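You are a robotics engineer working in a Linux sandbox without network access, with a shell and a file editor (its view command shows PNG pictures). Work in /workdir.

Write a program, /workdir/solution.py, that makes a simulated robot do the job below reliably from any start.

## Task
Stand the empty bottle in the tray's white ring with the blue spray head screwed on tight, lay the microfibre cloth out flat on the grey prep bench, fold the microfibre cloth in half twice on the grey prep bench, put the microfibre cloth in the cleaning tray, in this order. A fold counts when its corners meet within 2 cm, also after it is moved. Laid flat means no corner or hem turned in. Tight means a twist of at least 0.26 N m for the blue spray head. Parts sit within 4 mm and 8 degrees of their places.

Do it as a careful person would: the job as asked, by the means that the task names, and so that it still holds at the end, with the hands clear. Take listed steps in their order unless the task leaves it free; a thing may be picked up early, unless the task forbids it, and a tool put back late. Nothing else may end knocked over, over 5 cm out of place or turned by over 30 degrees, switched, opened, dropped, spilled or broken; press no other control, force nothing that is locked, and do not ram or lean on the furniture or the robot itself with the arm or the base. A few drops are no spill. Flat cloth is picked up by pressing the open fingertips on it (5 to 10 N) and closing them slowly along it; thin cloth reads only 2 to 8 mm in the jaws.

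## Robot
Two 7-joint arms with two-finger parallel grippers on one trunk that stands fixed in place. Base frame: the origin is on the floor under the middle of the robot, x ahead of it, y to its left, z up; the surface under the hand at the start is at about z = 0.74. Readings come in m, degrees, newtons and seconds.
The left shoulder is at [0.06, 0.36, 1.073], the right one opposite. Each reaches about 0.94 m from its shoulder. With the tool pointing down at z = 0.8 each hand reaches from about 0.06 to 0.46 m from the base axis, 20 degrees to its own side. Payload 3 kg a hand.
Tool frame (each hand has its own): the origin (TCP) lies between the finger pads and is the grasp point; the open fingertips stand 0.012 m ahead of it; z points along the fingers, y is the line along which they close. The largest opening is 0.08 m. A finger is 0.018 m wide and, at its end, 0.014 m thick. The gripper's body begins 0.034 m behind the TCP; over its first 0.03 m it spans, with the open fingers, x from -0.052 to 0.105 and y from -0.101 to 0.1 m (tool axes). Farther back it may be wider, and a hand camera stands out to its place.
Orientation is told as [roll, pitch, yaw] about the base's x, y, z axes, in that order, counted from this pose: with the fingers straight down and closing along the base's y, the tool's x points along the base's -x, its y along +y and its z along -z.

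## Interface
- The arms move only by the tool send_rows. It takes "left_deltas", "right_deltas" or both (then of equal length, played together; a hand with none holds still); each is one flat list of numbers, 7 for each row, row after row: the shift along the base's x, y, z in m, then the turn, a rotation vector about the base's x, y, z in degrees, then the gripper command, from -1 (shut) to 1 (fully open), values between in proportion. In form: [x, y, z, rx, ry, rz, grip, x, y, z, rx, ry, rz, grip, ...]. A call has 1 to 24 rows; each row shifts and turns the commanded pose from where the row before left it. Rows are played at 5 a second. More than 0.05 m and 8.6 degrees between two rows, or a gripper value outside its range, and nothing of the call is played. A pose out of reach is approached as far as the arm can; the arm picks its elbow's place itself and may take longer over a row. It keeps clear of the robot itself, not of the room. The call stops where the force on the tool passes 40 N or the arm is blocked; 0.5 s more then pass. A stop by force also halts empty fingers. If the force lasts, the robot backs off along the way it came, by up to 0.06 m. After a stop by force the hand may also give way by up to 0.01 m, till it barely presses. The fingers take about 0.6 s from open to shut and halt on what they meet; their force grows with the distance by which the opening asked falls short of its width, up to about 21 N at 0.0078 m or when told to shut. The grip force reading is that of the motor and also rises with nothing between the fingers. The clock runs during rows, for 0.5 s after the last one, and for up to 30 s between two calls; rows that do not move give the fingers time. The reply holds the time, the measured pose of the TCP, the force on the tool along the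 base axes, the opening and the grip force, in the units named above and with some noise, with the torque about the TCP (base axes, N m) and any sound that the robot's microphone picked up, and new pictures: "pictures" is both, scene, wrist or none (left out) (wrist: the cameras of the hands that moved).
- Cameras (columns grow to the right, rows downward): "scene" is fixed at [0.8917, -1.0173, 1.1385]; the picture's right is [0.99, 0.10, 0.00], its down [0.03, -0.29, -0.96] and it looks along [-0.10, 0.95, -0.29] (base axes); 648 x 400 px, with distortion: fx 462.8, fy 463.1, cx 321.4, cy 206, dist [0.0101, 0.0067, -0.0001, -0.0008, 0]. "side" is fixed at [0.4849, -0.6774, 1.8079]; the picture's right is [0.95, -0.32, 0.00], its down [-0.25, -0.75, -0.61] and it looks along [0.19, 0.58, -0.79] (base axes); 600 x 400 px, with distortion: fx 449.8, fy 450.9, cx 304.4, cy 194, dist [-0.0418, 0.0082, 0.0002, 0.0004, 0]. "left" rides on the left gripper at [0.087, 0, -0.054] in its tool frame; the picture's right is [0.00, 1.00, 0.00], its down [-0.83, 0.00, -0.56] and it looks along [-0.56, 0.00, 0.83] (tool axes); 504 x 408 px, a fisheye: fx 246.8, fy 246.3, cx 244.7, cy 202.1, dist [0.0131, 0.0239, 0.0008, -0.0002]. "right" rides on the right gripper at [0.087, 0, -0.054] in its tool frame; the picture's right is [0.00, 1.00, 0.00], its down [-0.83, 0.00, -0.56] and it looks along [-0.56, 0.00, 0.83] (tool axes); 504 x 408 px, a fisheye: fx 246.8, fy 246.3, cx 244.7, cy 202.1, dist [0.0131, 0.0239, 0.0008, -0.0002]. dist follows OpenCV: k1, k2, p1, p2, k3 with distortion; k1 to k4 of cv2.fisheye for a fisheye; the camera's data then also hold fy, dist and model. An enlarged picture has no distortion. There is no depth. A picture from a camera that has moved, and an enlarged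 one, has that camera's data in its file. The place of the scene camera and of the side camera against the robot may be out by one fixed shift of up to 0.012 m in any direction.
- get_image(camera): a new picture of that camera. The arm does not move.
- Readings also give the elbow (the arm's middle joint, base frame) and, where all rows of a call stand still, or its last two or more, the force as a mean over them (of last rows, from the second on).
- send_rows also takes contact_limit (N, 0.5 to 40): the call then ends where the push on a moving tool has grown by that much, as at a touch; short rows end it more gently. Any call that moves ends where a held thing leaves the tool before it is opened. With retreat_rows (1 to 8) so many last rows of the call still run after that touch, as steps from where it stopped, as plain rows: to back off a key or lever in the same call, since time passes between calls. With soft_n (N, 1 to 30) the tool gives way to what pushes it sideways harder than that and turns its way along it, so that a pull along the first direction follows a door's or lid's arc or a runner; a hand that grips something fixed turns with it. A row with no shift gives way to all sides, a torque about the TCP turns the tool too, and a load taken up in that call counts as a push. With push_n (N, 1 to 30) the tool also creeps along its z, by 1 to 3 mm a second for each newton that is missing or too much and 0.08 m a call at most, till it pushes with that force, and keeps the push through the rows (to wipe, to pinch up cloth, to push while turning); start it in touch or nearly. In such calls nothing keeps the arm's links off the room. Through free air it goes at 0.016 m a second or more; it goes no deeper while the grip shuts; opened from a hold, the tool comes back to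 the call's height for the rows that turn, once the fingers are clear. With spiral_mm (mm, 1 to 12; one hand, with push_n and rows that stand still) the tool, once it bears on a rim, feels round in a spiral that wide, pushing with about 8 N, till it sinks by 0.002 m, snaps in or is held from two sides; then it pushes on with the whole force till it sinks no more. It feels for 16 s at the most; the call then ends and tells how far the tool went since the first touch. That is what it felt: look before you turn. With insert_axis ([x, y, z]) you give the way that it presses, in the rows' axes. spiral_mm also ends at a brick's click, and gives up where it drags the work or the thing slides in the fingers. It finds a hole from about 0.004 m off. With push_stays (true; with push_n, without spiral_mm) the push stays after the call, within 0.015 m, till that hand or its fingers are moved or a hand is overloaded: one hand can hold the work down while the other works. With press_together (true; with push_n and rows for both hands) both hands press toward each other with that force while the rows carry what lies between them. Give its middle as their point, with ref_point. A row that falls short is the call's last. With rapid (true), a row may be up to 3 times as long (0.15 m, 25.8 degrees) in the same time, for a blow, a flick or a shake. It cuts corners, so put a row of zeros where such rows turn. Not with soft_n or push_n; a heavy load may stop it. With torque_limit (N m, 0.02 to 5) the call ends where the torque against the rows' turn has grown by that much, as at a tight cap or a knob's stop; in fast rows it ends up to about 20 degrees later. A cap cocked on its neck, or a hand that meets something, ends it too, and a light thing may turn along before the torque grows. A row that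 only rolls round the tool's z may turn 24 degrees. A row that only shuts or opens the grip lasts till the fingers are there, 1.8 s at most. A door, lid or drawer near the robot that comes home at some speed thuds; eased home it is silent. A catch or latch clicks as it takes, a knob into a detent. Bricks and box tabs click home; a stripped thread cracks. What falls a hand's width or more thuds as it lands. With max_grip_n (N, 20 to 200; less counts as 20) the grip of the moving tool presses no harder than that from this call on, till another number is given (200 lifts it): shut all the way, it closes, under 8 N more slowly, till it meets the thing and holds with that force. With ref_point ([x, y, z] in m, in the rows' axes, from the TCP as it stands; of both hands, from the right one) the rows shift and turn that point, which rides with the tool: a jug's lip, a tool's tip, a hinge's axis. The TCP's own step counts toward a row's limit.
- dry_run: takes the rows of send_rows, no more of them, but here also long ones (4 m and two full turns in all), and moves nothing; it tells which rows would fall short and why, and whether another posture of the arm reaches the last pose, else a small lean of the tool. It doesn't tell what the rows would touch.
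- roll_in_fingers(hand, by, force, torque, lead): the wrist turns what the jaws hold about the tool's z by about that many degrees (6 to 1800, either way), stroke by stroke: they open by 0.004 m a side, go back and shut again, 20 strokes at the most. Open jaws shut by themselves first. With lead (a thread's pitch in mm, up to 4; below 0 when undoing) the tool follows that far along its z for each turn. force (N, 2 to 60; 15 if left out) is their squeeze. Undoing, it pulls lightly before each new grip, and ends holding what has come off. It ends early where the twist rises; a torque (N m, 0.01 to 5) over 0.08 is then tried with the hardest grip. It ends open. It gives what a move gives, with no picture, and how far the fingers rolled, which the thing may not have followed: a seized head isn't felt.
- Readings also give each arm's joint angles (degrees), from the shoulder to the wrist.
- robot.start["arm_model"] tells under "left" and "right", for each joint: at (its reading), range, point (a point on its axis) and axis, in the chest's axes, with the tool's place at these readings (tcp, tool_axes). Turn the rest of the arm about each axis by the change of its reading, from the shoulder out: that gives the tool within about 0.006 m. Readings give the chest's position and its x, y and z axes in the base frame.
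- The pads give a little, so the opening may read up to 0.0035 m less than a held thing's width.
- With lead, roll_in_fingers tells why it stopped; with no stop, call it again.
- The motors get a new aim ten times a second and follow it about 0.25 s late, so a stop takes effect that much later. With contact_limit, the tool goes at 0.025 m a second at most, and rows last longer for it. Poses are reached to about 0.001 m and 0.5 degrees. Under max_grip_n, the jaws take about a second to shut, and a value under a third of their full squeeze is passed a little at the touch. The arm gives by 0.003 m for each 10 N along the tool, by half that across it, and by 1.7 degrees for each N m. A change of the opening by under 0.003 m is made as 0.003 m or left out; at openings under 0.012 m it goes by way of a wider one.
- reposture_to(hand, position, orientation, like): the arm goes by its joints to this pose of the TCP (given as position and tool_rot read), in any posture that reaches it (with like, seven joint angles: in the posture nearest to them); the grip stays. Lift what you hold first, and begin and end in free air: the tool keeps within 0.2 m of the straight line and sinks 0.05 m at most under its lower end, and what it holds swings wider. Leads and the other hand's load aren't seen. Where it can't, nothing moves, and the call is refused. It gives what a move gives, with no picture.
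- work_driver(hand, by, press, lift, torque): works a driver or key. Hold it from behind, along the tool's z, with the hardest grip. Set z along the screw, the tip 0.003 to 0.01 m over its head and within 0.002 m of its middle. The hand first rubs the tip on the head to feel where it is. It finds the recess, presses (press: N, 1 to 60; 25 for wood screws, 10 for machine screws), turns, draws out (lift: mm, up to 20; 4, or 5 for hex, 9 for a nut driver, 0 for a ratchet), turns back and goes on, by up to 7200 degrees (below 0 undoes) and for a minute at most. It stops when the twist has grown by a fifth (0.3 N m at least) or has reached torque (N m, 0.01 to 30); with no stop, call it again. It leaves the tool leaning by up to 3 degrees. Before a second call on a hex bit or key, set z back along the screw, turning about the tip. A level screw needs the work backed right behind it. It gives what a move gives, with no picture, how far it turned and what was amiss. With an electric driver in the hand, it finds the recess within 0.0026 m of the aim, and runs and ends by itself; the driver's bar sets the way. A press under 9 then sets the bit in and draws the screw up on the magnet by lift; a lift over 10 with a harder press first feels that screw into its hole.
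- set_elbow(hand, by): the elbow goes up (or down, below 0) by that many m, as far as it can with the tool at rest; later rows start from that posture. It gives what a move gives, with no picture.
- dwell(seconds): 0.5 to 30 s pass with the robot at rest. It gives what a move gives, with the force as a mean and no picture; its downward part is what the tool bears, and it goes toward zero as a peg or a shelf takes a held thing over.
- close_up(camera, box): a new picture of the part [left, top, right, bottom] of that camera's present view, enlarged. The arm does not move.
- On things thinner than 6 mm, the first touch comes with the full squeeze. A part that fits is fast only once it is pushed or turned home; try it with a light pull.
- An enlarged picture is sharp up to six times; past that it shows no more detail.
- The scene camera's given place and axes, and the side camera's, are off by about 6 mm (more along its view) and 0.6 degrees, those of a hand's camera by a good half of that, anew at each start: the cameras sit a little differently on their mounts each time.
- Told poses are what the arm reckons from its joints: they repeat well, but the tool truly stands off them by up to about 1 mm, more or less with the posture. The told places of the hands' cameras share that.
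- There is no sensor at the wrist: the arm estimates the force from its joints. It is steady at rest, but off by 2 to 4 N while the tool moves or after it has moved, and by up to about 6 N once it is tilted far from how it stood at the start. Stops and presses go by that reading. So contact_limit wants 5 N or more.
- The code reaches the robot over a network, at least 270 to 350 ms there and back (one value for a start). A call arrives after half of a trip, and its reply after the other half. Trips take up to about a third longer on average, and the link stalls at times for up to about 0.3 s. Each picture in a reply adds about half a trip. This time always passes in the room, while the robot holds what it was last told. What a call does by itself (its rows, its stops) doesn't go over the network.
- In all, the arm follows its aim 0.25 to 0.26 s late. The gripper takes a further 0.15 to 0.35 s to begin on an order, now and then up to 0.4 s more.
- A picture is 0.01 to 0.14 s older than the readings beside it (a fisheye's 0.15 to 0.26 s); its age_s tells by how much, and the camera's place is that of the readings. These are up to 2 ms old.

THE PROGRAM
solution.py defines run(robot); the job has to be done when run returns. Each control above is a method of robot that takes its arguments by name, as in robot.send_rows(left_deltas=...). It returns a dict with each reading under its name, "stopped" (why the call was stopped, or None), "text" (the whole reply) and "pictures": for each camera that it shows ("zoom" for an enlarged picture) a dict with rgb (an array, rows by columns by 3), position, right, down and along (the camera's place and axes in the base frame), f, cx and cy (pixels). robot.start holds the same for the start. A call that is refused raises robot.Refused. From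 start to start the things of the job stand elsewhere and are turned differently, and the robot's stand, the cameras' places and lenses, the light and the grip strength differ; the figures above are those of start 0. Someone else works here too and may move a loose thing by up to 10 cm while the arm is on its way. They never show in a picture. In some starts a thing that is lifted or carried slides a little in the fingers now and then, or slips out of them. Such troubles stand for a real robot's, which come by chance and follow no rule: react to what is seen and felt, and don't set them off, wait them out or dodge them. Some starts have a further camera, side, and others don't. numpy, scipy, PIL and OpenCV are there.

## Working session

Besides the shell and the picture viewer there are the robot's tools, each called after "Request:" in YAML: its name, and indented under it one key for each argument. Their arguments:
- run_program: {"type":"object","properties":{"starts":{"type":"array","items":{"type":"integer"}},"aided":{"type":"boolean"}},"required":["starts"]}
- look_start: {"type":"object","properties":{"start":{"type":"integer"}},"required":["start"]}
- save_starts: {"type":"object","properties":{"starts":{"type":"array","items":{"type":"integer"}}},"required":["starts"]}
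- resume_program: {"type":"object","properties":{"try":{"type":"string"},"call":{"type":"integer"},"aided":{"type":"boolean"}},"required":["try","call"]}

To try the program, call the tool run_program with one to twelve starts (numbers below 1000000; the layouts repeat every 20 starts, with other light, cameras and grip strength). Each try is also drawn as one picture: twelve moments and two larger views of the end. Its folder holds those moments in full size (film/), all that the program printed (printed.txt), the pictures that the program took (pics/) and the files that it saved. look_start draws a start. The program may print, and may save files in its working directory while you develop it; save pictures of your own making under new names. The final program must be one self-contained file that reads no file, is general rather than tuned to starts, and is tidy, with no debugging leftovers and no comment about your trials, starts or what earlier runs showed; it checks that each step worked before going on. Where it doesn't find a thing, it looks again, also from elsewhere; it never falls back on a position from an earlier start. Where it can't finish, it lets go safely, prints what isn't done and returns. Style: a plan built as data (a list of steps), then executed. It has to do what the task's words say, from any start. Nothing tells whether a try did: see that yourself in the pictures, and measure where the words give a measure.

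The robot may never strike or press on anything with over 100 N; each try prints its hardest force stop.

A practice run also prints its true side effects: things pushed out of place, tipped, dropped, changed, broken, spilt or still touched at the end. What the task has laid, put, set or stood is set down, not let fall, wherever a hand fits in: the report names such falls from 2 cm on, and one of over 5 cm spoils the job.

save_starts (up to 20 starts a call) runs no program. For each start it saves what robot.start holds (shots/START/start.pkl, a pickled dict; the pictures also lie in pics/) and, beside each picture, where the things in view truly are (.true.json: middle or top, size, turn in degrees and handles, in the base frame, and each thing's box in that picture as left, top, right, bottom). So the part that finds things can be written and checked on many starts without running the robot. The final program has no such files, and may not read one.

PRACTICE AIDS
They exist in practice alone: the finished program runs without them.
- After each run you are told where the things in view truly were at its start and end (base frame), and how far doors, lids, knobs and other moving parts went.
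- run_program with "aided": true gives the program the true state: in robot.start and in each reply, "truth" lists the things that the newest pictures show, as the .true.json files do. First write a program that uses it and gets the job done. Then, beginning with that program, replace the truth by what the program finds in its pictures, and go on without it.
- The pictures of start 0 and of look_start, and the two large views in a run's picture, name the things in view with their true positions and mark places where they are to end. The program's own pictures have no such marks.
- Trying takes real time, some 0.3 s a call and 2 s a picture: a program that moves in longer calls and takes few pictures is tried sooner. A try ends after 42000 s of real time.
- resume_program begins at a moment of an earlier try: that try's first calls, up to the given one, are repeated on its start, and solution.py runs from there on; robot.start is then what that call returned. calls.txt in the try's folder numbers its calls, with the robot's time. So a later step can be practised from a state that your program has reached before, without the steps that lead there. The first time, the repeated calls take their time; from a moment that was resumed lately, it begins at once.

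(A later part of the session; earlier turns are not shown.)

View /workdir/view/m.png

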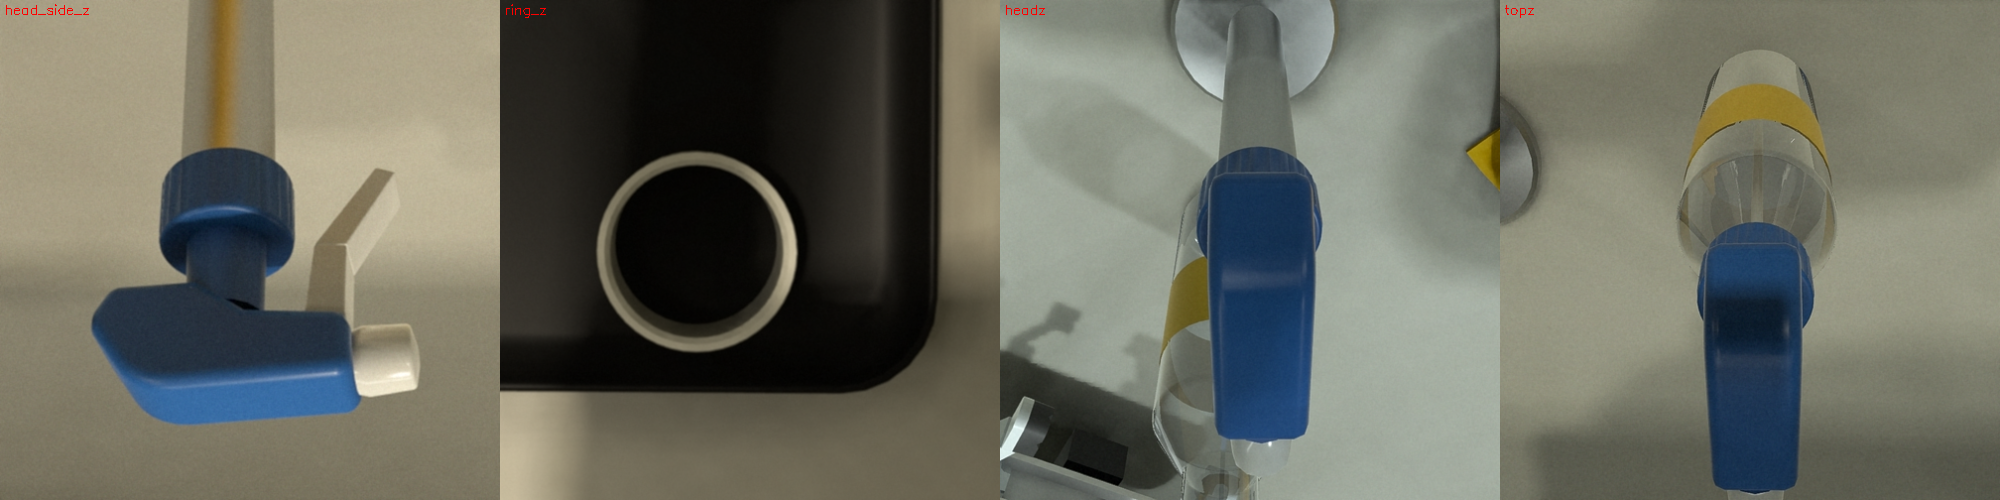

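```bash
cd /workdir; ls; ls dev runs; cat dev/base.py; cat dev/rig2.py
```

```text
dev
pics
runs
shots
solution.py
start0
view
dev:
__pycache__
base.py
counter
kin.py
lg.py
mont.py
rig2.py
v2.py

runs:
002_start0
003_start0
004_start0
005_start0
006_start0
007_start0
008_start0
009_start0
009_start1
009_start11
009_start2
009_start7
009_start9
010_start10
010_start12
010_start13
010_start14
010_start4
010_start5
010_start6
010_start8
011_start0
011_start11
011_start2
011_start4
011_start5
011_start7
011_start8
011_start9
012_start0
012_start108
012_start22
012_start31
012_start44
012_start59
012_start65
012_start73
012_start87
012_start9
013_start44
014_start44
015_start44
016_start44
017_start44
018_start44
019_start44
020_start44
021_start44
022_start44
import numpy as np, cv2, pickle, os, time
from scipy.spatial.transform import Rotation as Rot
R0 = np.diag([-1.0, 1.0, -1.0])
def rpy(r=0, p=0, y=0):
    return Rot.from_euler('xyz', [r, p, y], degrees=True).as_matrix() @ R0
def to_rpy(R):
    return Rot.from_matrix(R @ R0).as_euler('xyz', degrees=True)
def rv(v):
    return Rot.from_rotvec(np.asarray(v, float), degrees=True).as_matrix()
class Rig:
    def __init__(s, robot):
        s.r = robot; s.last = robot.start
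        s.grip = {h: min(1.0, s.last[h + '_width'] / 0.04 - 1) if s.last[h + '_width'] > 0.078 or s.last[h+'_grip_force']<5 else -1.0 for h in ('left', 'right')}
        s.truth = {t['name']: t for t in s.last.get('truth') or []}; s.n = 0; s.t0 = time.time()
    def pos(s, h): return np.array(s.last[h + '_position'])
    def rot(s, h): return rpy(*s.last[h + '_tool_rot'])
    def note(s, rep):
        s.last = {**s.last, **rep}
        for t in rep.get('truth') or []: s.truth[t['name']] = t
        return rep
    def show(s, tag, hands=('left','right')):
        L = s.last
        print(tag, 't=%.1f' % L['time'], 'real=%.0f' % (time.time()-s.t0), [l[:110] for l in L['text'].split('\n') if not any(l.startswith(k) for k in ('time','left_','right_','left j','right j','chest'))])
        for h in hands:
            print('   ', h, L[h+'_position'], L[h+'_tool_rot'], 'F', L[h+'_contact_force'], 'T', L[h+'_torque'], 'w', L[h+'_width'], L[h+'_grip_force'], 'q', [int(a) for a in L[h+'_joint angles']])
    def rows(s, h, path, step, turn):
        p, R, g = s.pos(h), s.rot(h), s.grip[h]
        out = []
        for w in path:
            p1 = p if w.get('p') is None else np.array(w['p'], float)
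            R1 = R if w.get('R') is None else w['R']
            g1 = w.get('g', g)
            v = Rot.from_matrix(R1 @ R.T).as_rotvec(degrees=True)
            n = w.get('n') or max(1, int(np.ceil(max(np.linalg.norm(p1 - p) / w.get('step', step), np.linalg.norm(v) / turn))))
            for i in range(n):
                out.append([*((p1 - p) / n), *(v / n), (g + (g1-g)*(i+1)/n) if w.get('ramp') else g1])
            p, R, g = p1, R1, g1
        return out
    def go(s, step=0.04, turn=8.0, **kw):
        paths = {h: kw.pop(h) for h in ('left', 'right') if h in kw}
        rows = {h: s.rows(h, p if isinstance(p, list) else [p], step, turn) for h, p in paths.items()}
        n = max(len(r) for r in rows.values())
        for h, r in rows.items():
            r += [[0] * 6 + [r[-1][6]]] * (n - len(r))
        for i in range(0, n, 24):
            rep = s.note(s.r.send_rows(**{h + '_deltas': [float(x) for row in r[i:i + 24] for x in row] for h, r in rows.items()}, **kw))
            for h, r in rows.items(): s.grip[h] = r[i:i + 24][-1][6]
            if rep['stopped']:
                break
        return rep
    def pic(s, cam, name, box=None):
        rep = s.r.get_image(camera=cam) if box is None else s.r.close_up(camera=cam, box=[int(b) for b in box])
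        s.note(rep)
        p = rep['pictures'][cam if box is None else 'zoom']
        pickle.dump({'pic': p, 'truth': rep.get('truth'), 'read': {k: v for k, v in s.last.items() if k not in ('pictures','arm_model')}}, open(name + '.pkl', 'wb'))
        cv2.imwrite(name + '.png', p['rgb'][:, :, ::-1])
        return p
def project(pic, P):
    P = np.atleast_2d(np.asarray(P, float)) - pic['position']
    c = np.stack([P @ pic['right'], P @ pic['down'], P @ pic['along']], -1)
    d = pic.get('dist')
    if pic.get('model') == 'fisheye':
        r = np.hypot(c[..., 0], c[..., 1]) + 1e-12
        t = np.arctan2(r, c[..., 2]); t2 = t*t
        k = t * (1 + t2*(d[0] + t2*(d[1] + t2*(d[2] + t2*d[3])))) / r
        x, y = c[..., 0] * k, c[..., 1] * k
    else:
        x, y = c[..., 0] / c[..., 2], c[..., 1] / c[..., 2]
        if d is not None:
            r2 = x*x + y*y; k = 1 + r2*(d[0] + r2*(d[1] + r2*d[4]))
            x, y = x*k + 2*d[2]*x*y + d[3]*(r2+2*x*x), y*k + d[2]*(r2+2*y*y) + 2*d[3]*x*y
    return np.stack([pic['f'] * x + pic['cx'], pic.get('fy', pic['f']) * y + pic['cy']], -1)
def rays(pic, uv):
    uv = np.atleast_2d(np.asarray(uv, float))
    x = (uv[..., 0] - pic['cx']) / pic['f']; y = (uv[..., 1] - pic['cy']) / pic.get('fy', pic['f'])
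    d = pic.get('dist')
    if pic.get('model') == 'fisheye':
        r = np.hypot(x, y) + 1e-12; t = r.copy()
        for _ in range(12):
            t2 = t*t; t = r / (1 + t2*(d[0] + t2*(d[1] + t2*(d[2] + t2*d[3]))))
        c = np.stack([x / r * np.sin(t), y / r * np.sin(t), np.cos(t)], -1)
    else:
        if d is not None:
            x0, y0 = x, y
            for _ in range(8):
                r2 = x*x + y*y; k = 1 + r2*(d[0] + r2*(d[1] + r2*d[4]))
                x, y = (x0 - 2*d[2]*x*y - d[3]*(r2+2*x*x))/k, (y0 - d[2]*(r2+2*y*y) - 2*d[3]*x*y)/k
        c = np.stack([x, y, np.ones_like(x)], -1); c /= np.linalg.norm(c, axis=-1, keepdims=True)
    return c @ np.array([pic['right'], pic['down'], pic['along']])
def on_plane(pic, uv, z):
    d = rays(pic, uv)
    return pic['position'] + d * ((z - pic['position'][2]) / d[..., 2:3])
def box_round(pic, P, half):
    u = project(pic, P)[0]; d = np.linalg.norm(np.asarray(P) - pic['position']); r = pic['f'] * half / d
    H, W = pic['rgb'].shape[:2]
    return [max(0, u[0]-r), max(0, u[1]-r), min(W, u[0]+r), min(H, u[1]+r)]
def cam_pose(target, dist, R):
    "TCP position such that the hand camera looks straight at target from dist"
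    return np.asarray(target) - R @ (np.array([-0.5646, 0, 0.8253]) * dist + np.array([0.087, 0, -0.054]))
def frame(z, x):
    z = np.array(z, float); z /= np.linalg.norm(z); x = np.array(x, float); x -= z * (x @ z); x /= np.linalg.norm(x)
    return np.stack([x, np.cross(z, x), z], 1)
def T(g, name):
    for t in g.truth.values():
        if name in t['name']: return t

def keep(g, name):
    for cam, p in g.last['pictures'].items():
        pickle.dump({'pic': p, 'truth': g.last.get('truth'), 'read': {k: v for k, v in g.last.items() if k not in ('pictures','arm_model')}}, open(name + '_' + cam + '.pkl', 'wb'))
        cv2.imwrite(name + '_' + cam + '.png', p['rgb'][:, :, ::-1])
def extra(g):
    return [l[:70] for l in g.last['text'].split('\n') if not any(l.startswith(k) for k in ('time','left_','right_','left j','right j','chest'))]
def START():
    return int(os.getcwd().split('start')[-1])
def G(w): return float(np.clip(w / 0.04 - 1, -1, 1))
def log(g, k, hands=('right',)):
    L = g.last; c = T(g, 'cloth')
    with open('log.txt', 'a') as f:
        print(k, 't', L['time'], *[f"{h[0]} {L[h+'_position']} F{L[h+'_contact_force'][2]} w{L[h+'_width']}" for h in hands], extra(g), c and (c['own_corners'], c['lies_open'], c['top_z']), file=f)
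def clear_bottle(g, right=None):
    b = np.array(T(g,'bottle')['centre']); bx, by, _ = T(g,'bench')['top']
    R = rpy(0,0,-80)
    g.go(left=[dict(p=[b[0], b[1], 0.98], R=R, g=G(0.05), n=7), dict(n=1), dict(p=[b[0], b[1], 0.897], n=3), dict(n=1), dict(g=-1, n=1)], right=right or dict(n=1), rapid=True)
    q = [bx+0.04, by+0.36]
    return [dict(p=[b[0], b[1]+0.02, 0.902], n=2), dict(p=[*q, 0.902], n=9), dict(p=[*q, 0.897], n=2), dict(g=0.5, n=3), dict(p=[*q, 1.0], n=2)] if False else [dict(p=[b[0], b[1]+0.02, 0.902], n=2), dict(p=[bx+0.04, by+0.14, 0.902], n=5), dict(p=[*q, 0.902], n=5), dict(p=[*q, 0.897], n=2), dict(g=0.5, n=3), dict(p=[*q, 1.0], n=3)]
def pinch(g, n=6, push=6, **hands):
    "hands: name -> opening"
    return g.go(**{h: [dict(n=2), dict(g=-1, n=n, ramp=True), dict(n=2)] for h in hands}, push_n=push)
def ortho(pic, x0, x1, y0, y1, z=0.742, res=0.001):
    X, Y = np.meshgrid(np.arange(x0, x1, res), np.arange(y0, y1, res), indexing='ij')
    uv = project(pic, np.stack([X, Y, np.full_like(X, z)], -1)).astype(np.float32)
    return cv2.remap(pic['rgb'], uv[..., 0], uv[..., 1], cv2.INTER_CUBIC)
from base import *
SH = {'left': np.array([0.06, 0.36]), 'right': np.array([0.06, -0.36])}
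class Stop(Exception): pass
class Rig2(Rig):
    def __init__(s, robot):
        super().__init__(robot); s.cmd = {}
    def base(s, h): return s.cmd.get(h) or (s.pos(h), s.rot(h))
    def mv(s, step=0.045, turn=12.0, quiet=False, **kw):
        paths = {h: (p if isinstance(p, list) else [p]) for h in ('left', 'right') if (p := kw.pop(h, None)) is not None}
        cur = {h: (*s.base(h), s.grip[h]) for h in paths}; rows = {h: [] for h in paths}
        for i in range(max(map(len, paths.values()))):
            seg = {}; n = 1
            for h, path in paths.items():
                w = path[i] if i < len(path) else {}
                p, R, g = cur[h]
                p1 = p if w.get('p') is None else np.array(w['p'], float); R1 = R if w.get('R') is None else w['R']; g1 = G(w['w']) if 'w' in w else g
                v = Rot.from_matrix(R1 @ R.T).as_rotvec(degrees=True)
                n = max(n, w.get('n', 1), int(np.ceil(max(np.linalg.norm(p1 - p) / w.get('step', step), np.linalg.norm(v) / turn))))
                seg[h] = (p1 - p, v, g, g1, w.get('ramp')); cur[h] = (p1, R1, g1)
            for h, (d, v, g, g1, ramp) in seg.items():
                rows[h] += [[*(d / n), *(v / n), g + (g1 - g) * (k + 1) / n if ramp else g1] for k in range(n)]
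        big = any(np.linalg.norm(r[:3]) > 0.0499 or np.linalg.norm(r[3:6]) > 8.55 for rr in rows.values() for r in rr)
        if big: kw['rapid'] = True
        N = len(next(iter(rows.values()))); pics = kw.pop('pictures', None)
        for i in range(0, N, 24):
            if pics and i + 24 >= N: kw['pictures'] = pics
            rep = s.note(s.r.send_rows(**{h + '_deltas': [float(x) for row in r[i:i + 24] for x in row] for h, r in rows.items()}, **kw))
            for h, r in rows.items(): s.grip[h] = r[i:i + 24][-1][6]
            if extra(s):
                with open('log.txt', 'a') as f: print('   !!', s.last['time'], s.last['stopped'], [l[:200] for l in s.last['text'].split('\n') if 'reach' in l or 'leant' in l or 'sound' in l], file=f)
            if rep['stopped'] or 'out of reach' in rep['text']:
                for h in paths: s.cmd.pop(h, None)
                if quiet: return rep
                raise Stop(str(extra(s)))
        for h in paths:
            if 'push_n' in kw: s.cmd.pop(h, None)
            else: s.cmd[h] = cur[h][:2]
        return rep
def carry(h, p, yaw, **kw):
    p = np.array(p, float); d = p[:2] - SH[h]; r = np.linalg.norm(d); d /= r
    rmax = np.sqrt(0.69**2 - (p[2] + 0.21 - 1.073)**2) + 0.085
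    t = np.degrees(np.arcsin(np.clip((max(r - rmax, 0) - max(0.34 - r, 0)) / 0.17, -0.55, 0.55)))
    return dict(p=p, R=rv(np.array([d[1], -d[0], 0]) * t) @ rpy(0, 0, yaw), **kw)
def best_yaw(h, p, axis_deg):
    "yaw that closes along axis_deg, with the last joint near its middle"
    d = np.asarray(p[:2]) - SH[h]; mid = np.degrees(np.arctan2(d[1], d[0])) + (22 if h == 'right' else -22)
    return mid + (axis_deg + 90 - mid + 90) % 180 - 90
def ang(d): return np.degrees(np.arctan2(d[1], d[0]))
def unit(d): d = np.asarray(d, float); return d / np.linalg.norm(d)
def corners(g): return np.array(T(g, 'cloth')['own_corners'])
def nip(g, w=0.044, ins=0.013, z=0.757, high=0.83, **hands):
    "hands: name -> (tip xy, outward direction)"
    P = {}
    for h, (tip, out) in hands.items():
        q = np.asarray(tip[:2]) - unit(out) * ins; R = rpy(0, 0, best_yaw(h, q, ang(out)))
        P[h] = [dict(p=[*q, high], R=R, w=w), dict(p=[*q, z + 0.012], step=0.03), dict(p=[*q, z]), dict(n=1)]
    g.mv(**P)
    g.mv(**{h: [dict(n=2), dict(w=0, n=5, ramp=True), dict(n=2)] for h in hands}, push_n=6)
def look(g, h, at, name, yaw=0, dist=0.36, other=None):
    R = rpy(0, 0, yaw) @ R0 @ rv([0, 25, 0]) @ R0
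    g.mv(**{h: [dict(p=cam_pose([*at, 0.74], dist, R), R=R, w=0.08, step=0.07), dict(n=1)]}, **(other or {}), turn=20)
    p = g.pic(h, name); bx, by, _ = T(g, 'bench')['top']
    cv2.imwrite(name + '_o.png', ortho(p, at[0] - 0.25, at[0] + 0.25, at[1] - 0.25, at[1] + 0.25)[:, :, ::-1]); log(g, name, ('left', 'right'))
def park_bottle(g):
    b = np.array(T(g,'bottle')['centre']); bx, by, _ = T(g,'bench')['top']; R = rpy(0,0,-80); x = bx + 0.01
    g.mv(left=[dict(p=[b[0], b[1], 0.98], R=R, w=0.05, step=0.07), dict(n=1), dict(p=[b[0], b[1], 0.897], n=3), dict(n=1), dict(w=0)], right=dict(p=[0.42, -0.33, 1.0]), turn=20)
    g.mv(left=[dict(p=[b[0], b[1]+0.02, 0.902], n=2), dict(p=[x, by+0.14, 0.902]), dict(p=[x, by+0.355, 0.902]), dict(p=[x, by+0.355, 0.897], n=2), dict(w=0.06, n=3), dict(p=[x, by+0.355, 1.0], n=3)], quiet=True)
def park_bottle(g):
    b = np.array(T(g,'bottle')['centre']); bx, by, _ = T(g,'bench')['top']; R = rpy(0,0,-80); x = bx + 0.03
    g.mv(left=[dict(p=[b[0], b[1], 0.98], R=R, w=0.06, step=0.06), dict(n=2), dict(p=[b[0], b[1], 0.893], n=3), dict(n=1), dict(w=0)], right=dict(p=[0.42, -0.33, 1.0], step=0.06), turn=20)
    g.mv(left=[dict(p=[b[0], b[1]+0.02, 0.897], n=2), dict(p=[x, by+0.14, 0.897]), dict(p=[x, by+0.355, 0.897]), dict(p=[x, by+0.355, 0.893], n=3), dict(w=0.06, n=4), dict(p=[x, by+0.355, 1.0], n=3)], quiet=True, step=0.04)
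def above(g, h, at, name, yaw, height=0.36, pitch=17, other=None):
    R = rpy(0, 0, yaw) @ R0 @ rv([0, pitch, 0]) @ R0
    p = np.array([*at, 0.74 + height]) - R @ [0.087, 0, -0.054]
    g.mv(**{h: [dict(p=p, R=R, w=0.08, step=0.07), dict(n=1)]}, **(other or {}), turn=20)
    p = g.pic(h, name)
    cv2.imwrite(name + '_o.png', ortho(p, at[0] - 0.22, at[0] + 0.22, at[1] - 0.22, at[1] + 0.22)[:, :, ::-1]); log(g, name, ('left', 'right'))
def nip2(g, w=0.044, z=0.757, high=0.82, push=6, **hands):
    "hands: name -> (centre xy, closing axis)"
    P = {}
    for h, (q, out) in hands.items():
        R = rpy(0, 0, best_yaw(h, q, ang(out))); d = np.asarray(q) - SH[h]; r = np.linalg.norm(d)
        if r > 0.76:
            n = R[:2, 0] * np.sign(R[:2, 0] @ d); R = rv(np.array([n[1], -n[0], 0]) * min(20, (r - 0.76) / 0.21 / max(0.3, n @ d / r) * 57)) @ R
        P[h] = [dict(p=[*q, high], R=R, w=w), dict(p=[*q, z + 0.012], step=0.03), dict(p=[*q, z]), dict(n=1)]
    g.mv(**P, step=0.06)
    g.mv(**{h: [dict(n=2), dict(w=0, n=5, ramp=True), dict(n=2)] for h in hands}, push_n=push)
import json, glob
def layout(g, S):
    for f in glob.glob(f'/workdir/shots/{S % 20}/**/*.true.json', recursive=True):
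        d = json.load(open(f))
        for t in (d if isinstance(d, list) else d.get('things', [])): g.truth.setdefault(t['name'], t)
    bx, by, _ = T(g,'bench')['top']; xs, ys, _ = T(g, 'spray head')['centre']
    return bx - 0.395, by, xs, ys - 0.006
def show(g, k):
    c = corners(g); L = g.last
    print(k, 't%.0f' % L['time'], *['%s(%d %d %d) w%.1f' % (h[0], *(g.pos(h) * 1000 - [0, 0, 740]), L[h + '_width'] * 1000) for h in ('left', 'right') if L[h + '_width'] < 0.02], ' '.join('(%d %d %d)' % (p[0]*1000, p[1]*1000, p[2]*1000-740) for p in c), T(g, 'cloth')['lies_open'], T(g, 'cloth')['top_z'])
def side(g, name, at):
    g.pic('scene', name, box_round(g.scene, [*at], 0.2))
def variant():
    v = int(open('/workdir/dev/counter').read()); open('/workdir/dev/counter', 'w').write(str(v + 1)); return v
def nip3(g, h, q, out, w, tilt=0, z=0.759, high=0.82, push=6, sink=0.0, n=5):
    "outer finger (toward out) lower by tilt"
    R = rv(np.array([-out[1], out[0], 0]) * tilt) @ rpy(0, 0, best_yaw(h, q, ang(out)))
    q = np.asarray(q) + np.asarray(out) * 0.012 * np.sin(np.radians(tilt))
    g.mv(**{h: [dict(p=[*q, high], R=R, w=w), dict(p=[*q, z + 0.012], step=0.03), dict(p=[*q, z]), dict(n=1)]}, step=0.06)
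    p = g.base(h)[0]
    g.mv(**{h: [dict(n=2), dict(p=p - [0, 0, sink], w=0, n=n, ramp=True), dict(n=2)]}, push_n=push)
```

```bash
cd /workdir; cat runs/009_start0/solution.py; echo ------; cat runs/012_start44/solution.py
```

```text
import sys, os, time
sys.path.insert(0, '/workdir/dev')
from base import *
def line(g, k):
    L = g.last; b = T(g,'bottle'); h = T(g,'head')
    print(k, 't', L['time'], 'real %.0f' % (time.time()-g.t0), 'R', L['right_position'], L['right_tool_rot'][2], 'T', L['right_torque'][2], L['left_torque'][2], 'F', L['right_contact_force'], 'w', L['right_width'], L['left_width'], L['right_grip_force'], extra(g), 'bot', b['centre'], b['yaw'], b['tilt'], 'head', h['centre'], h['yaw'], h['tilt'])
def axis(h):
    a = np.radians(h['yaw']); return np.array(h['centre'][:2]) + 0.006*np.array([np.cos(a), np.sin(a)])
def run(robot):
    g = Rig(robot)
    g.go(right=dict(p=[0.47,-0.16,1.12], R=rpy(0,15,0)), left=dict(p=[0.47,0.36,1.12], R=rpy(0,15,0)), step=0.05, pictures='wrist'); keep(g, 'survey'); line(g,'survey')
    p = g.last['pictures']
    g.pic('right', 'fingers_r', [90,230,410,370]); g.pic('left', 'fingers_l', [90,230,410,370])
    b = np.array(T(g,'bottle')['centre']); s = axis(T(g,'head')); yaw = T(g,'head')['yaw'] + 180
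    Rl = frame([0,-1,-0.05],[0,0,1]); Rr = rpy(0,0,yaw)
    g.go(left=[dict(p=[b[0], b[1]+0.2, 0.93], R=Rl, n=8), dict(p=[b[0], b[1]+0.1, 0.815], n=4), dict(n=1)], right=dict(p=[s[0], s[1], 0.975], R=Rr, n=10), rapid=True, pictures='wrist'); keep(g, 'pre'); line(g,'pre')
    p = g.last['pictures']
    g.pic('right', 'headz', box_round(p['right'], [*s, 0.905], 0.05)); g.pic('left', 'botz', box_round(p['left'], [*b[:2], 0.82], 0.06))
    b = np.array(T(g,'bottle')['centre']); s = axis(T(g,'head')); yaw = T(g,'head')['yaw'] + 180; Rr = rpy(0,0,yaw)
    g.go(left=[dict(p=[b[0], b[1]+0.06, 0.815], step=0.03), dict(p=[b[0], b[1]+0.002, 0.815], step=0.02), dict(n=1)], right=[dict(p=[s[0], s[1], 0.965], R=Rr), dict(p=[s[0], s[1], 0.920], step=0.015)], pictures='wrist'); keep(g, 'at'); line(g,'at')
    g.go(left=dict(g=-1, n=1), right=dict(g=-1, n=1))
    g.go(right=[dict(p=[s[0], s[1], 0.94], step=0.01), dict(p=[s[0], s[1], 1.08], step=0.03)], left=dict(n=1), pictures='wrist'); keep(g, 'lift'); line(g,'lift')
    b = np.array(T(g,'bottle')['centre'])
    g.go(right=dict(p=[b[0], b[1], 1.08], step=0.02), pictures='both'); keep(g, 'over'); line(g,'over')
    g.pic('right', 'overz', box_round(g.last['pictures']['right'], [*b[:2], 0.96], 0.06))
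    g.go(right=[dict(p=[b[0], b[1], 1.055], step=0.01), dict(p=[b[0], b[1], 0.955], step=0.025)]); line(g,'down')
    g.go(right=dict(p=[b[0], b[1], 0.925], step=0.005), contact_limit=6); line(g,'touch')
    for k in range(5):
        R = g.rot('right')
        rep = g.go(right=[dict(R=rv([0,0,-90]) @ R), dict(R=rv([0,0,-180]) @ R)], turn=15.1, push_n=4, torque_limit=0.3); line(g,'stroke')
        if rep['stopped']: break
        p = g.pos('right'); R = g.rot('right')
        g.go(right=[dict(g=0.0, n=3), dict(p=p + [0,0,0.032], n=2), dict(R=rv([0,0,90])@R, n=4), dict(R=rv([0,0,180])@R, n=4), dict(n=1), dict(p=p+[0,0,0.001], n=2), dict(n=1), dict(g=-1, n=1)], rapid=True); line(g,'regrasp')
    for k in range(8):
        g.go(right=dict(R=rv([0,0,-6]) @ g.rot('right')), turn=6.1); line(g,k)
        if g.last['right_width'] > 0.0198 or g.last['right_torque'][2] > 0.65: break
    p = g.pos('right'); yaw = T(g,'head')['yaw'] % 180; yaw = yaw - 180 * (yaw > 120)
    g.go(right=[dict(R=rv([0,0,3]) @ g.rot('right')), dict(g=1, n=4), dict(p=p+[0,0,0.06], n=2), dict(p=[0.45,-0.3,1.08], R=rpy(0,0,0), n=8)], left=[dict(n=1), dict(g=1, n=6), dict(p=g.pos('left')+[0,0.1,0.0], n=3), dict(p=g.pos('left')+[-0.02,0.15,0.17], n=4), dict(p=[b[0],b[1],0.995], R=rpy(0,0,yaw), n=9)], rapid=True, pictures='wrist'); keep(g, 'top'); line(g,'top'); g.show('top')
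    s = axis(T(g,'head')); yaw += (T(g,'head')['yaw'] - yaw + 90) % 180 - 90
    g.pic('left', 'topz', box_round(g.last['pictures']['left'], [*s, 0.89], 0.06))
    g.go(left=[dict(p=[s[0], s[1], 0.98], R=rpy(0,0,yaw)), dict(p=[s[0], s[1], 0.932], step=0.015), dict(n=1), dict(g=-1, n=1)])
    ring = np.array(T(g,'kit tray')['top'][:2]) + [0.137, 0.045]
    g.go(left=[dict(p=[s[0], s[1], 0.94], step=0.008), dict(p=[ring[0]-0.02, ring[1]-0.24, 0.94], R=rpy(0,0,0), step=0.03), dict(p=[ring[0]-0.02, ring[1]-0.2, 0.978], step=0.02), dict(p=[ring[0]+0.02, ring[1]-0.075, 0.978], step=0.03)], pictures='wrist'); keep(g, 'carry'); line(g,'carry')
    g.pic('left', 'carryz', box_round(g.last['pictures']['left'], [ring[0], ring[1]-0.04, 0.78], 0.09))
    g.go(left=[dict(p=[ring[0], ring[1], 0.978], step=0.02)], pictures='wrist'); keep(g, 'ring'); line(g,'ring')
    g.go(left=dict(p=[ring[0], ring[1], 0.925], step=0.005), contact_limit=6, pictures='wrist'); keep(g, 'in'); line(g,'in'); g.show('in')
------
import sys, os, time
sys.path.insert(0, '/workdir/dev')
from rig2 import *
LR = ('left', 'right')
def run(robot):
    try: go(robot)
    except Stop as e: print('STOP', str(e)[:150])
def go(robot):
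    g = Rig2(robot); S = START(); V = S // 20
    bx, by, _ = T(g,'bench')['top']; x0 = bx - 0.395; xs, ys, _ = T(g, 'spray head')['centre']; ys -= 0.006
    park_bottle(g)
    xl = max(x0 + 0.13, 0.38); y1 = min(0.17, by + 0.08); iA = 0; out = np.array([-0.03, 1.0])
    for k in range(3):
        nip(g, right=(corners(g)[iA], out), high=0.88); log(g, 'A'); q = g.pos('right')
        g.mv(right=[carry('right', [q[0], q[1], 0.80], 0, n=2), carry('right', [xl, q[1]+0.08, 1.0], 0), carry('right', [xl, y1, 1.19], 0), dict(n=2)], left=dict(p=[0.5, 0.5, 1.05], R=rpy(0,0,-30)), step=0.06)
        g.mv(right=[carry('right', [xl, y1-0.06, 1.13], 0, step=0.03), carry('right', [xl, y1-0.40, 0.82], 0), carry('right', [xl, y1-0.54, 0.775], 0)])
        above(g, 'left', [xl+0.03, y1-0.24], 'kite%d' % k, yaw=-20)
        c = corners(g); d = np.linalg.norm(c[:, :2] - c[iA, :2], axis=1); iC = int(d.argmax()); out = unit(c[iC,:2] - c[iA,:2])
        if d.max() > 0.37: break
        g.mv(right=[dict(w=0.03, n=3), dict(p=g.pos('right') + [0, 0, 0.1])], left=dict(p=[0.5, 0.5, 1.05], R=rpy(0,0,-30)), step=0.06); iA = iC
    nip(g, left=(c[iC], out)); log(g, 'C', LR)
    iD = 3 - iA; yl = best_yaw('left', g.pos('left'), ang(out))
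    def both(x, z, y, d, yaws=(-90, 90), **kw): return carry('left', [x, y + d/2, z], yaws[0], **kw), carry('right', [x, y - d/2, z], yaws[1], **kw)
    def two(*ws, **kw): g.mv(left=[w[0] for w in ws], right=[w[1] for w in ws], **kw)
    def wait(n): return {'n': n}, {'n': n}
    yt = ys + 0.15; xn = xs - 0.24; ym = (g.pos('left')[1] + g.pos('right')[1]) / 2; Y = (0 if yl > -90 else -180, 0); D = 0.38
    two(both(xl, 0.82, ym, 0.36, (yl, 0)), both(xl, 1.0, (ym + yt) / 2, D, Y), both(xn + 0.21, 0.99, yt, D, Y), wait(2), step=0.05)
    two(both(xn + 0.20, 0.95, yt, D, Y), both(xn + 0.09, 0.83, yt, D, Y), both(xn, 0.77, yt, D, Y), step=0.035)
    g.mv(left=[dict(w=0.03, n=3), dict(p=g.pos('left') + [0, 0.0, 0.08])])
    above(g, 'left', [xn + 0.12, yt], 'tent', yaw=-45)
    c = corners(g); out = unit(c[iD,:2]-c[iA,:2]) + unit(c[iD,:2]-c[iC,:2])
    nip(g, left=(c[iD], out)); log(g, 'D', LR)
    yc = min(ys + 0.275, by + 0.035); xa = max(x0 + 0.025, 0.355); xb = xa + 0.33
    def lay(D, name):
        two(both(xa - 0.05, 1.11, yc, D), wait(3), step=0.05)
        two(both(xa - 0.035, 1.06, yc, D, step=0.03), both(xb - 0.09, 0.81, yc, D, step=0.04), both(xb - 0.02, 0.768, yc, D, step=0.03)); log(g, 'down', LR)
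        g.mv(**{h: [dict(w=0.025, n=3), dict(p=g.pos(h) + [0.005, 0, 0.03]), dict(p=g.pos(h) + [-0.02, 0, 0.12])] for h in LR})
        above(g, 'left', [xa + 0.165, yc], name, yaw=-90, other=dict(right=carry('right', [0.42, -0.22, 1.02], 90, step=0.07)))
    pl, pr = g.pos('left'), g.pos('right')
    two((dict(p=pl + [-0.02, -0.01, 0.06]), dict(p=pr + [0.02, 0.01, 0.05])), both(xa + 0.03, 1.0, yc - 0.08, 0.2), step=0.05)
    lay(0.228, 'flat1')
    def sides(far):
        c = corners(g)[:, :2]; o = np.argsort(c[:, 0]); a, b = (o[2:], o[:2]) if far else (o[:2], o[2:])
        a = a[np.argsort(-c[a, 1])]; b = b[np.argsort(-c[b, 1])]; return c[a], c[b]
    def take(far, ins=0.013, side=0.012):
        a, b = sides(far); e = unit(a[0] - a[1]); n = np.array([e[1], -e[0]]) * (1 if far else -1)
        nip2(g, left=(a[0] - n*ins - e*side, n), right=(a[1] - n*ins + e*side, n)); log(g, 'take', LR)
        return a, b, e, n
    for k in range(2):
        a, b, e, n = take(False); D = np.linalg.norm(a[0] - a[1]) - 0.024; D = min(D, 0.218)
        two(tuple(dict(p=g.pos(h) + [0.02, 0, 0.05], n=2) for h in LR), both(xa + 0.08, 1.0, yc, D), step=0.05)
        lay(D, 'flat%d' % (k + 2))
        if T(g, 'cloth')['lies_open'] > 0.96: break
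    far = V % 2 == 0
    a, b, e, n = take(far); H = 0.135 if V % 4 < 2 else 0.11; path = {}
    for h, p0, p1, sg in zip(LR, a, b, (1, -1)):
        s = g.pos(h)[:2]; t = p1 + n * 0.02 - sg * e * 0.012; yaw = best_yaw(h, s, ang(n))
        path[h] = [carry(h, [*(s + (t - s) * f), 0.757 + hh], yaw) if f > 0.2 and f < 0.9 or not far and f > 0.9 else dict(p=[*(s + (t - s) * f), 0.757 + hh]) for f, hh in ((0.08, 0.035), (0.3, H * 0.8), (0.5, H), (0.7, H * 0.8), (0.92, 0.035), (1, 0.01))] + [dict(n=1)]
    g.mv(**path, step=0.035); log(g, 'f1 down', LR)
    g.mv(**{h: [dict(w=0.025, n=3), dict(p=g.pos(h) + [*(-n*0.003), 0.03]), dict(p=g.pos(h) + [0, 0, 0.12])] for h in LR})
    mid = (a.mean(0) + 3 * b.mean(0)) / 4
    above(g, 'left', mid, 'fold1', yaw=-90, height=0.28, other=dict(right=carry('right', [0.42, -0.3, 1.02], 90, step=0.07)))
    c = corners(g)[:, :2]; o = np.argsort(c[:, 1]); lo, hi = c[o[:2]].mean(0), c[o[2:]].mean(0); e = unit(hi - lo); off = (0.055, 0.075, 0.04)[V % 3]
    s = lo + n * off + e * 0.015; t = hi + n * off - e * 0.02
    nip2(g, w=0.05, left=(s, e)); log(g, 'f2 take', LR); H = 0.095
    g.mv(left=[dict(p=[*(s + (t - s) * f), 0.757 + hh]) for f, hh in ((0.08, 0.03), (0.3, H * 0.8), (0.5, H), (0.7, H * 0.85), (0.92, 0.04), (1, 0.016))] + [dict(n=1)], step=0.03); log(g, 'f2 down', LR)
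    g.mv(left=[dict(w=0.03, n=3), dict(p=g.pos('left') + [0, 0, 0.03]), dict(p=g.pos('left') + [0, 0, 0.12])])
    above(g, 'left', hi + n * 0.08 - e * 0.06, 'fold2', yaw=-45, height=0.24); g.pic('scene', 'fold2s', box_round(robot.start['pictures']['scene'], [*(hi + n * 0.08 - e * 0.06), 0.75], 0.15))
    c = corners(g)[:, :2]; s = c.mean(0) + n * off - e * 0.018
    nip2(g, w=0.06, z=0.76, left=(s, e)); log(g, 'pick', LR)
    t = np.array([x0 + 0.165 + n[0] * (off - 0.083), by + 0.355])
    g.mv(left=[dict(p=[*(s - e * 0.01), 0.80]), dict(p=[*(s - e * 0.04), 0.90]), dict(p=[t[0], s[1], 0.91]), dict(p=[t[0], t[1] - 0.115, 0.90]), dict(n=2), dict(p=[t[0], t[1] - 0.10, 0.865]), dict(p=[t[0], t[1] - 0.03, 0.795]), dict(p=[*t, 0.775]), dict(n=1)], step=0.03); log(g, 'tray down', LR)
    g.mv(left=[dict(w=0.035, n=3), dict(p=g.pos('left') + [0, 0, 0.03]), dict(p=g.pos('left') + [0, 0, 0.12])])
    above(g, 'left', [x0 + 0.17, by + 0.31], 'tray', yaw=-45, height=0.28)
```

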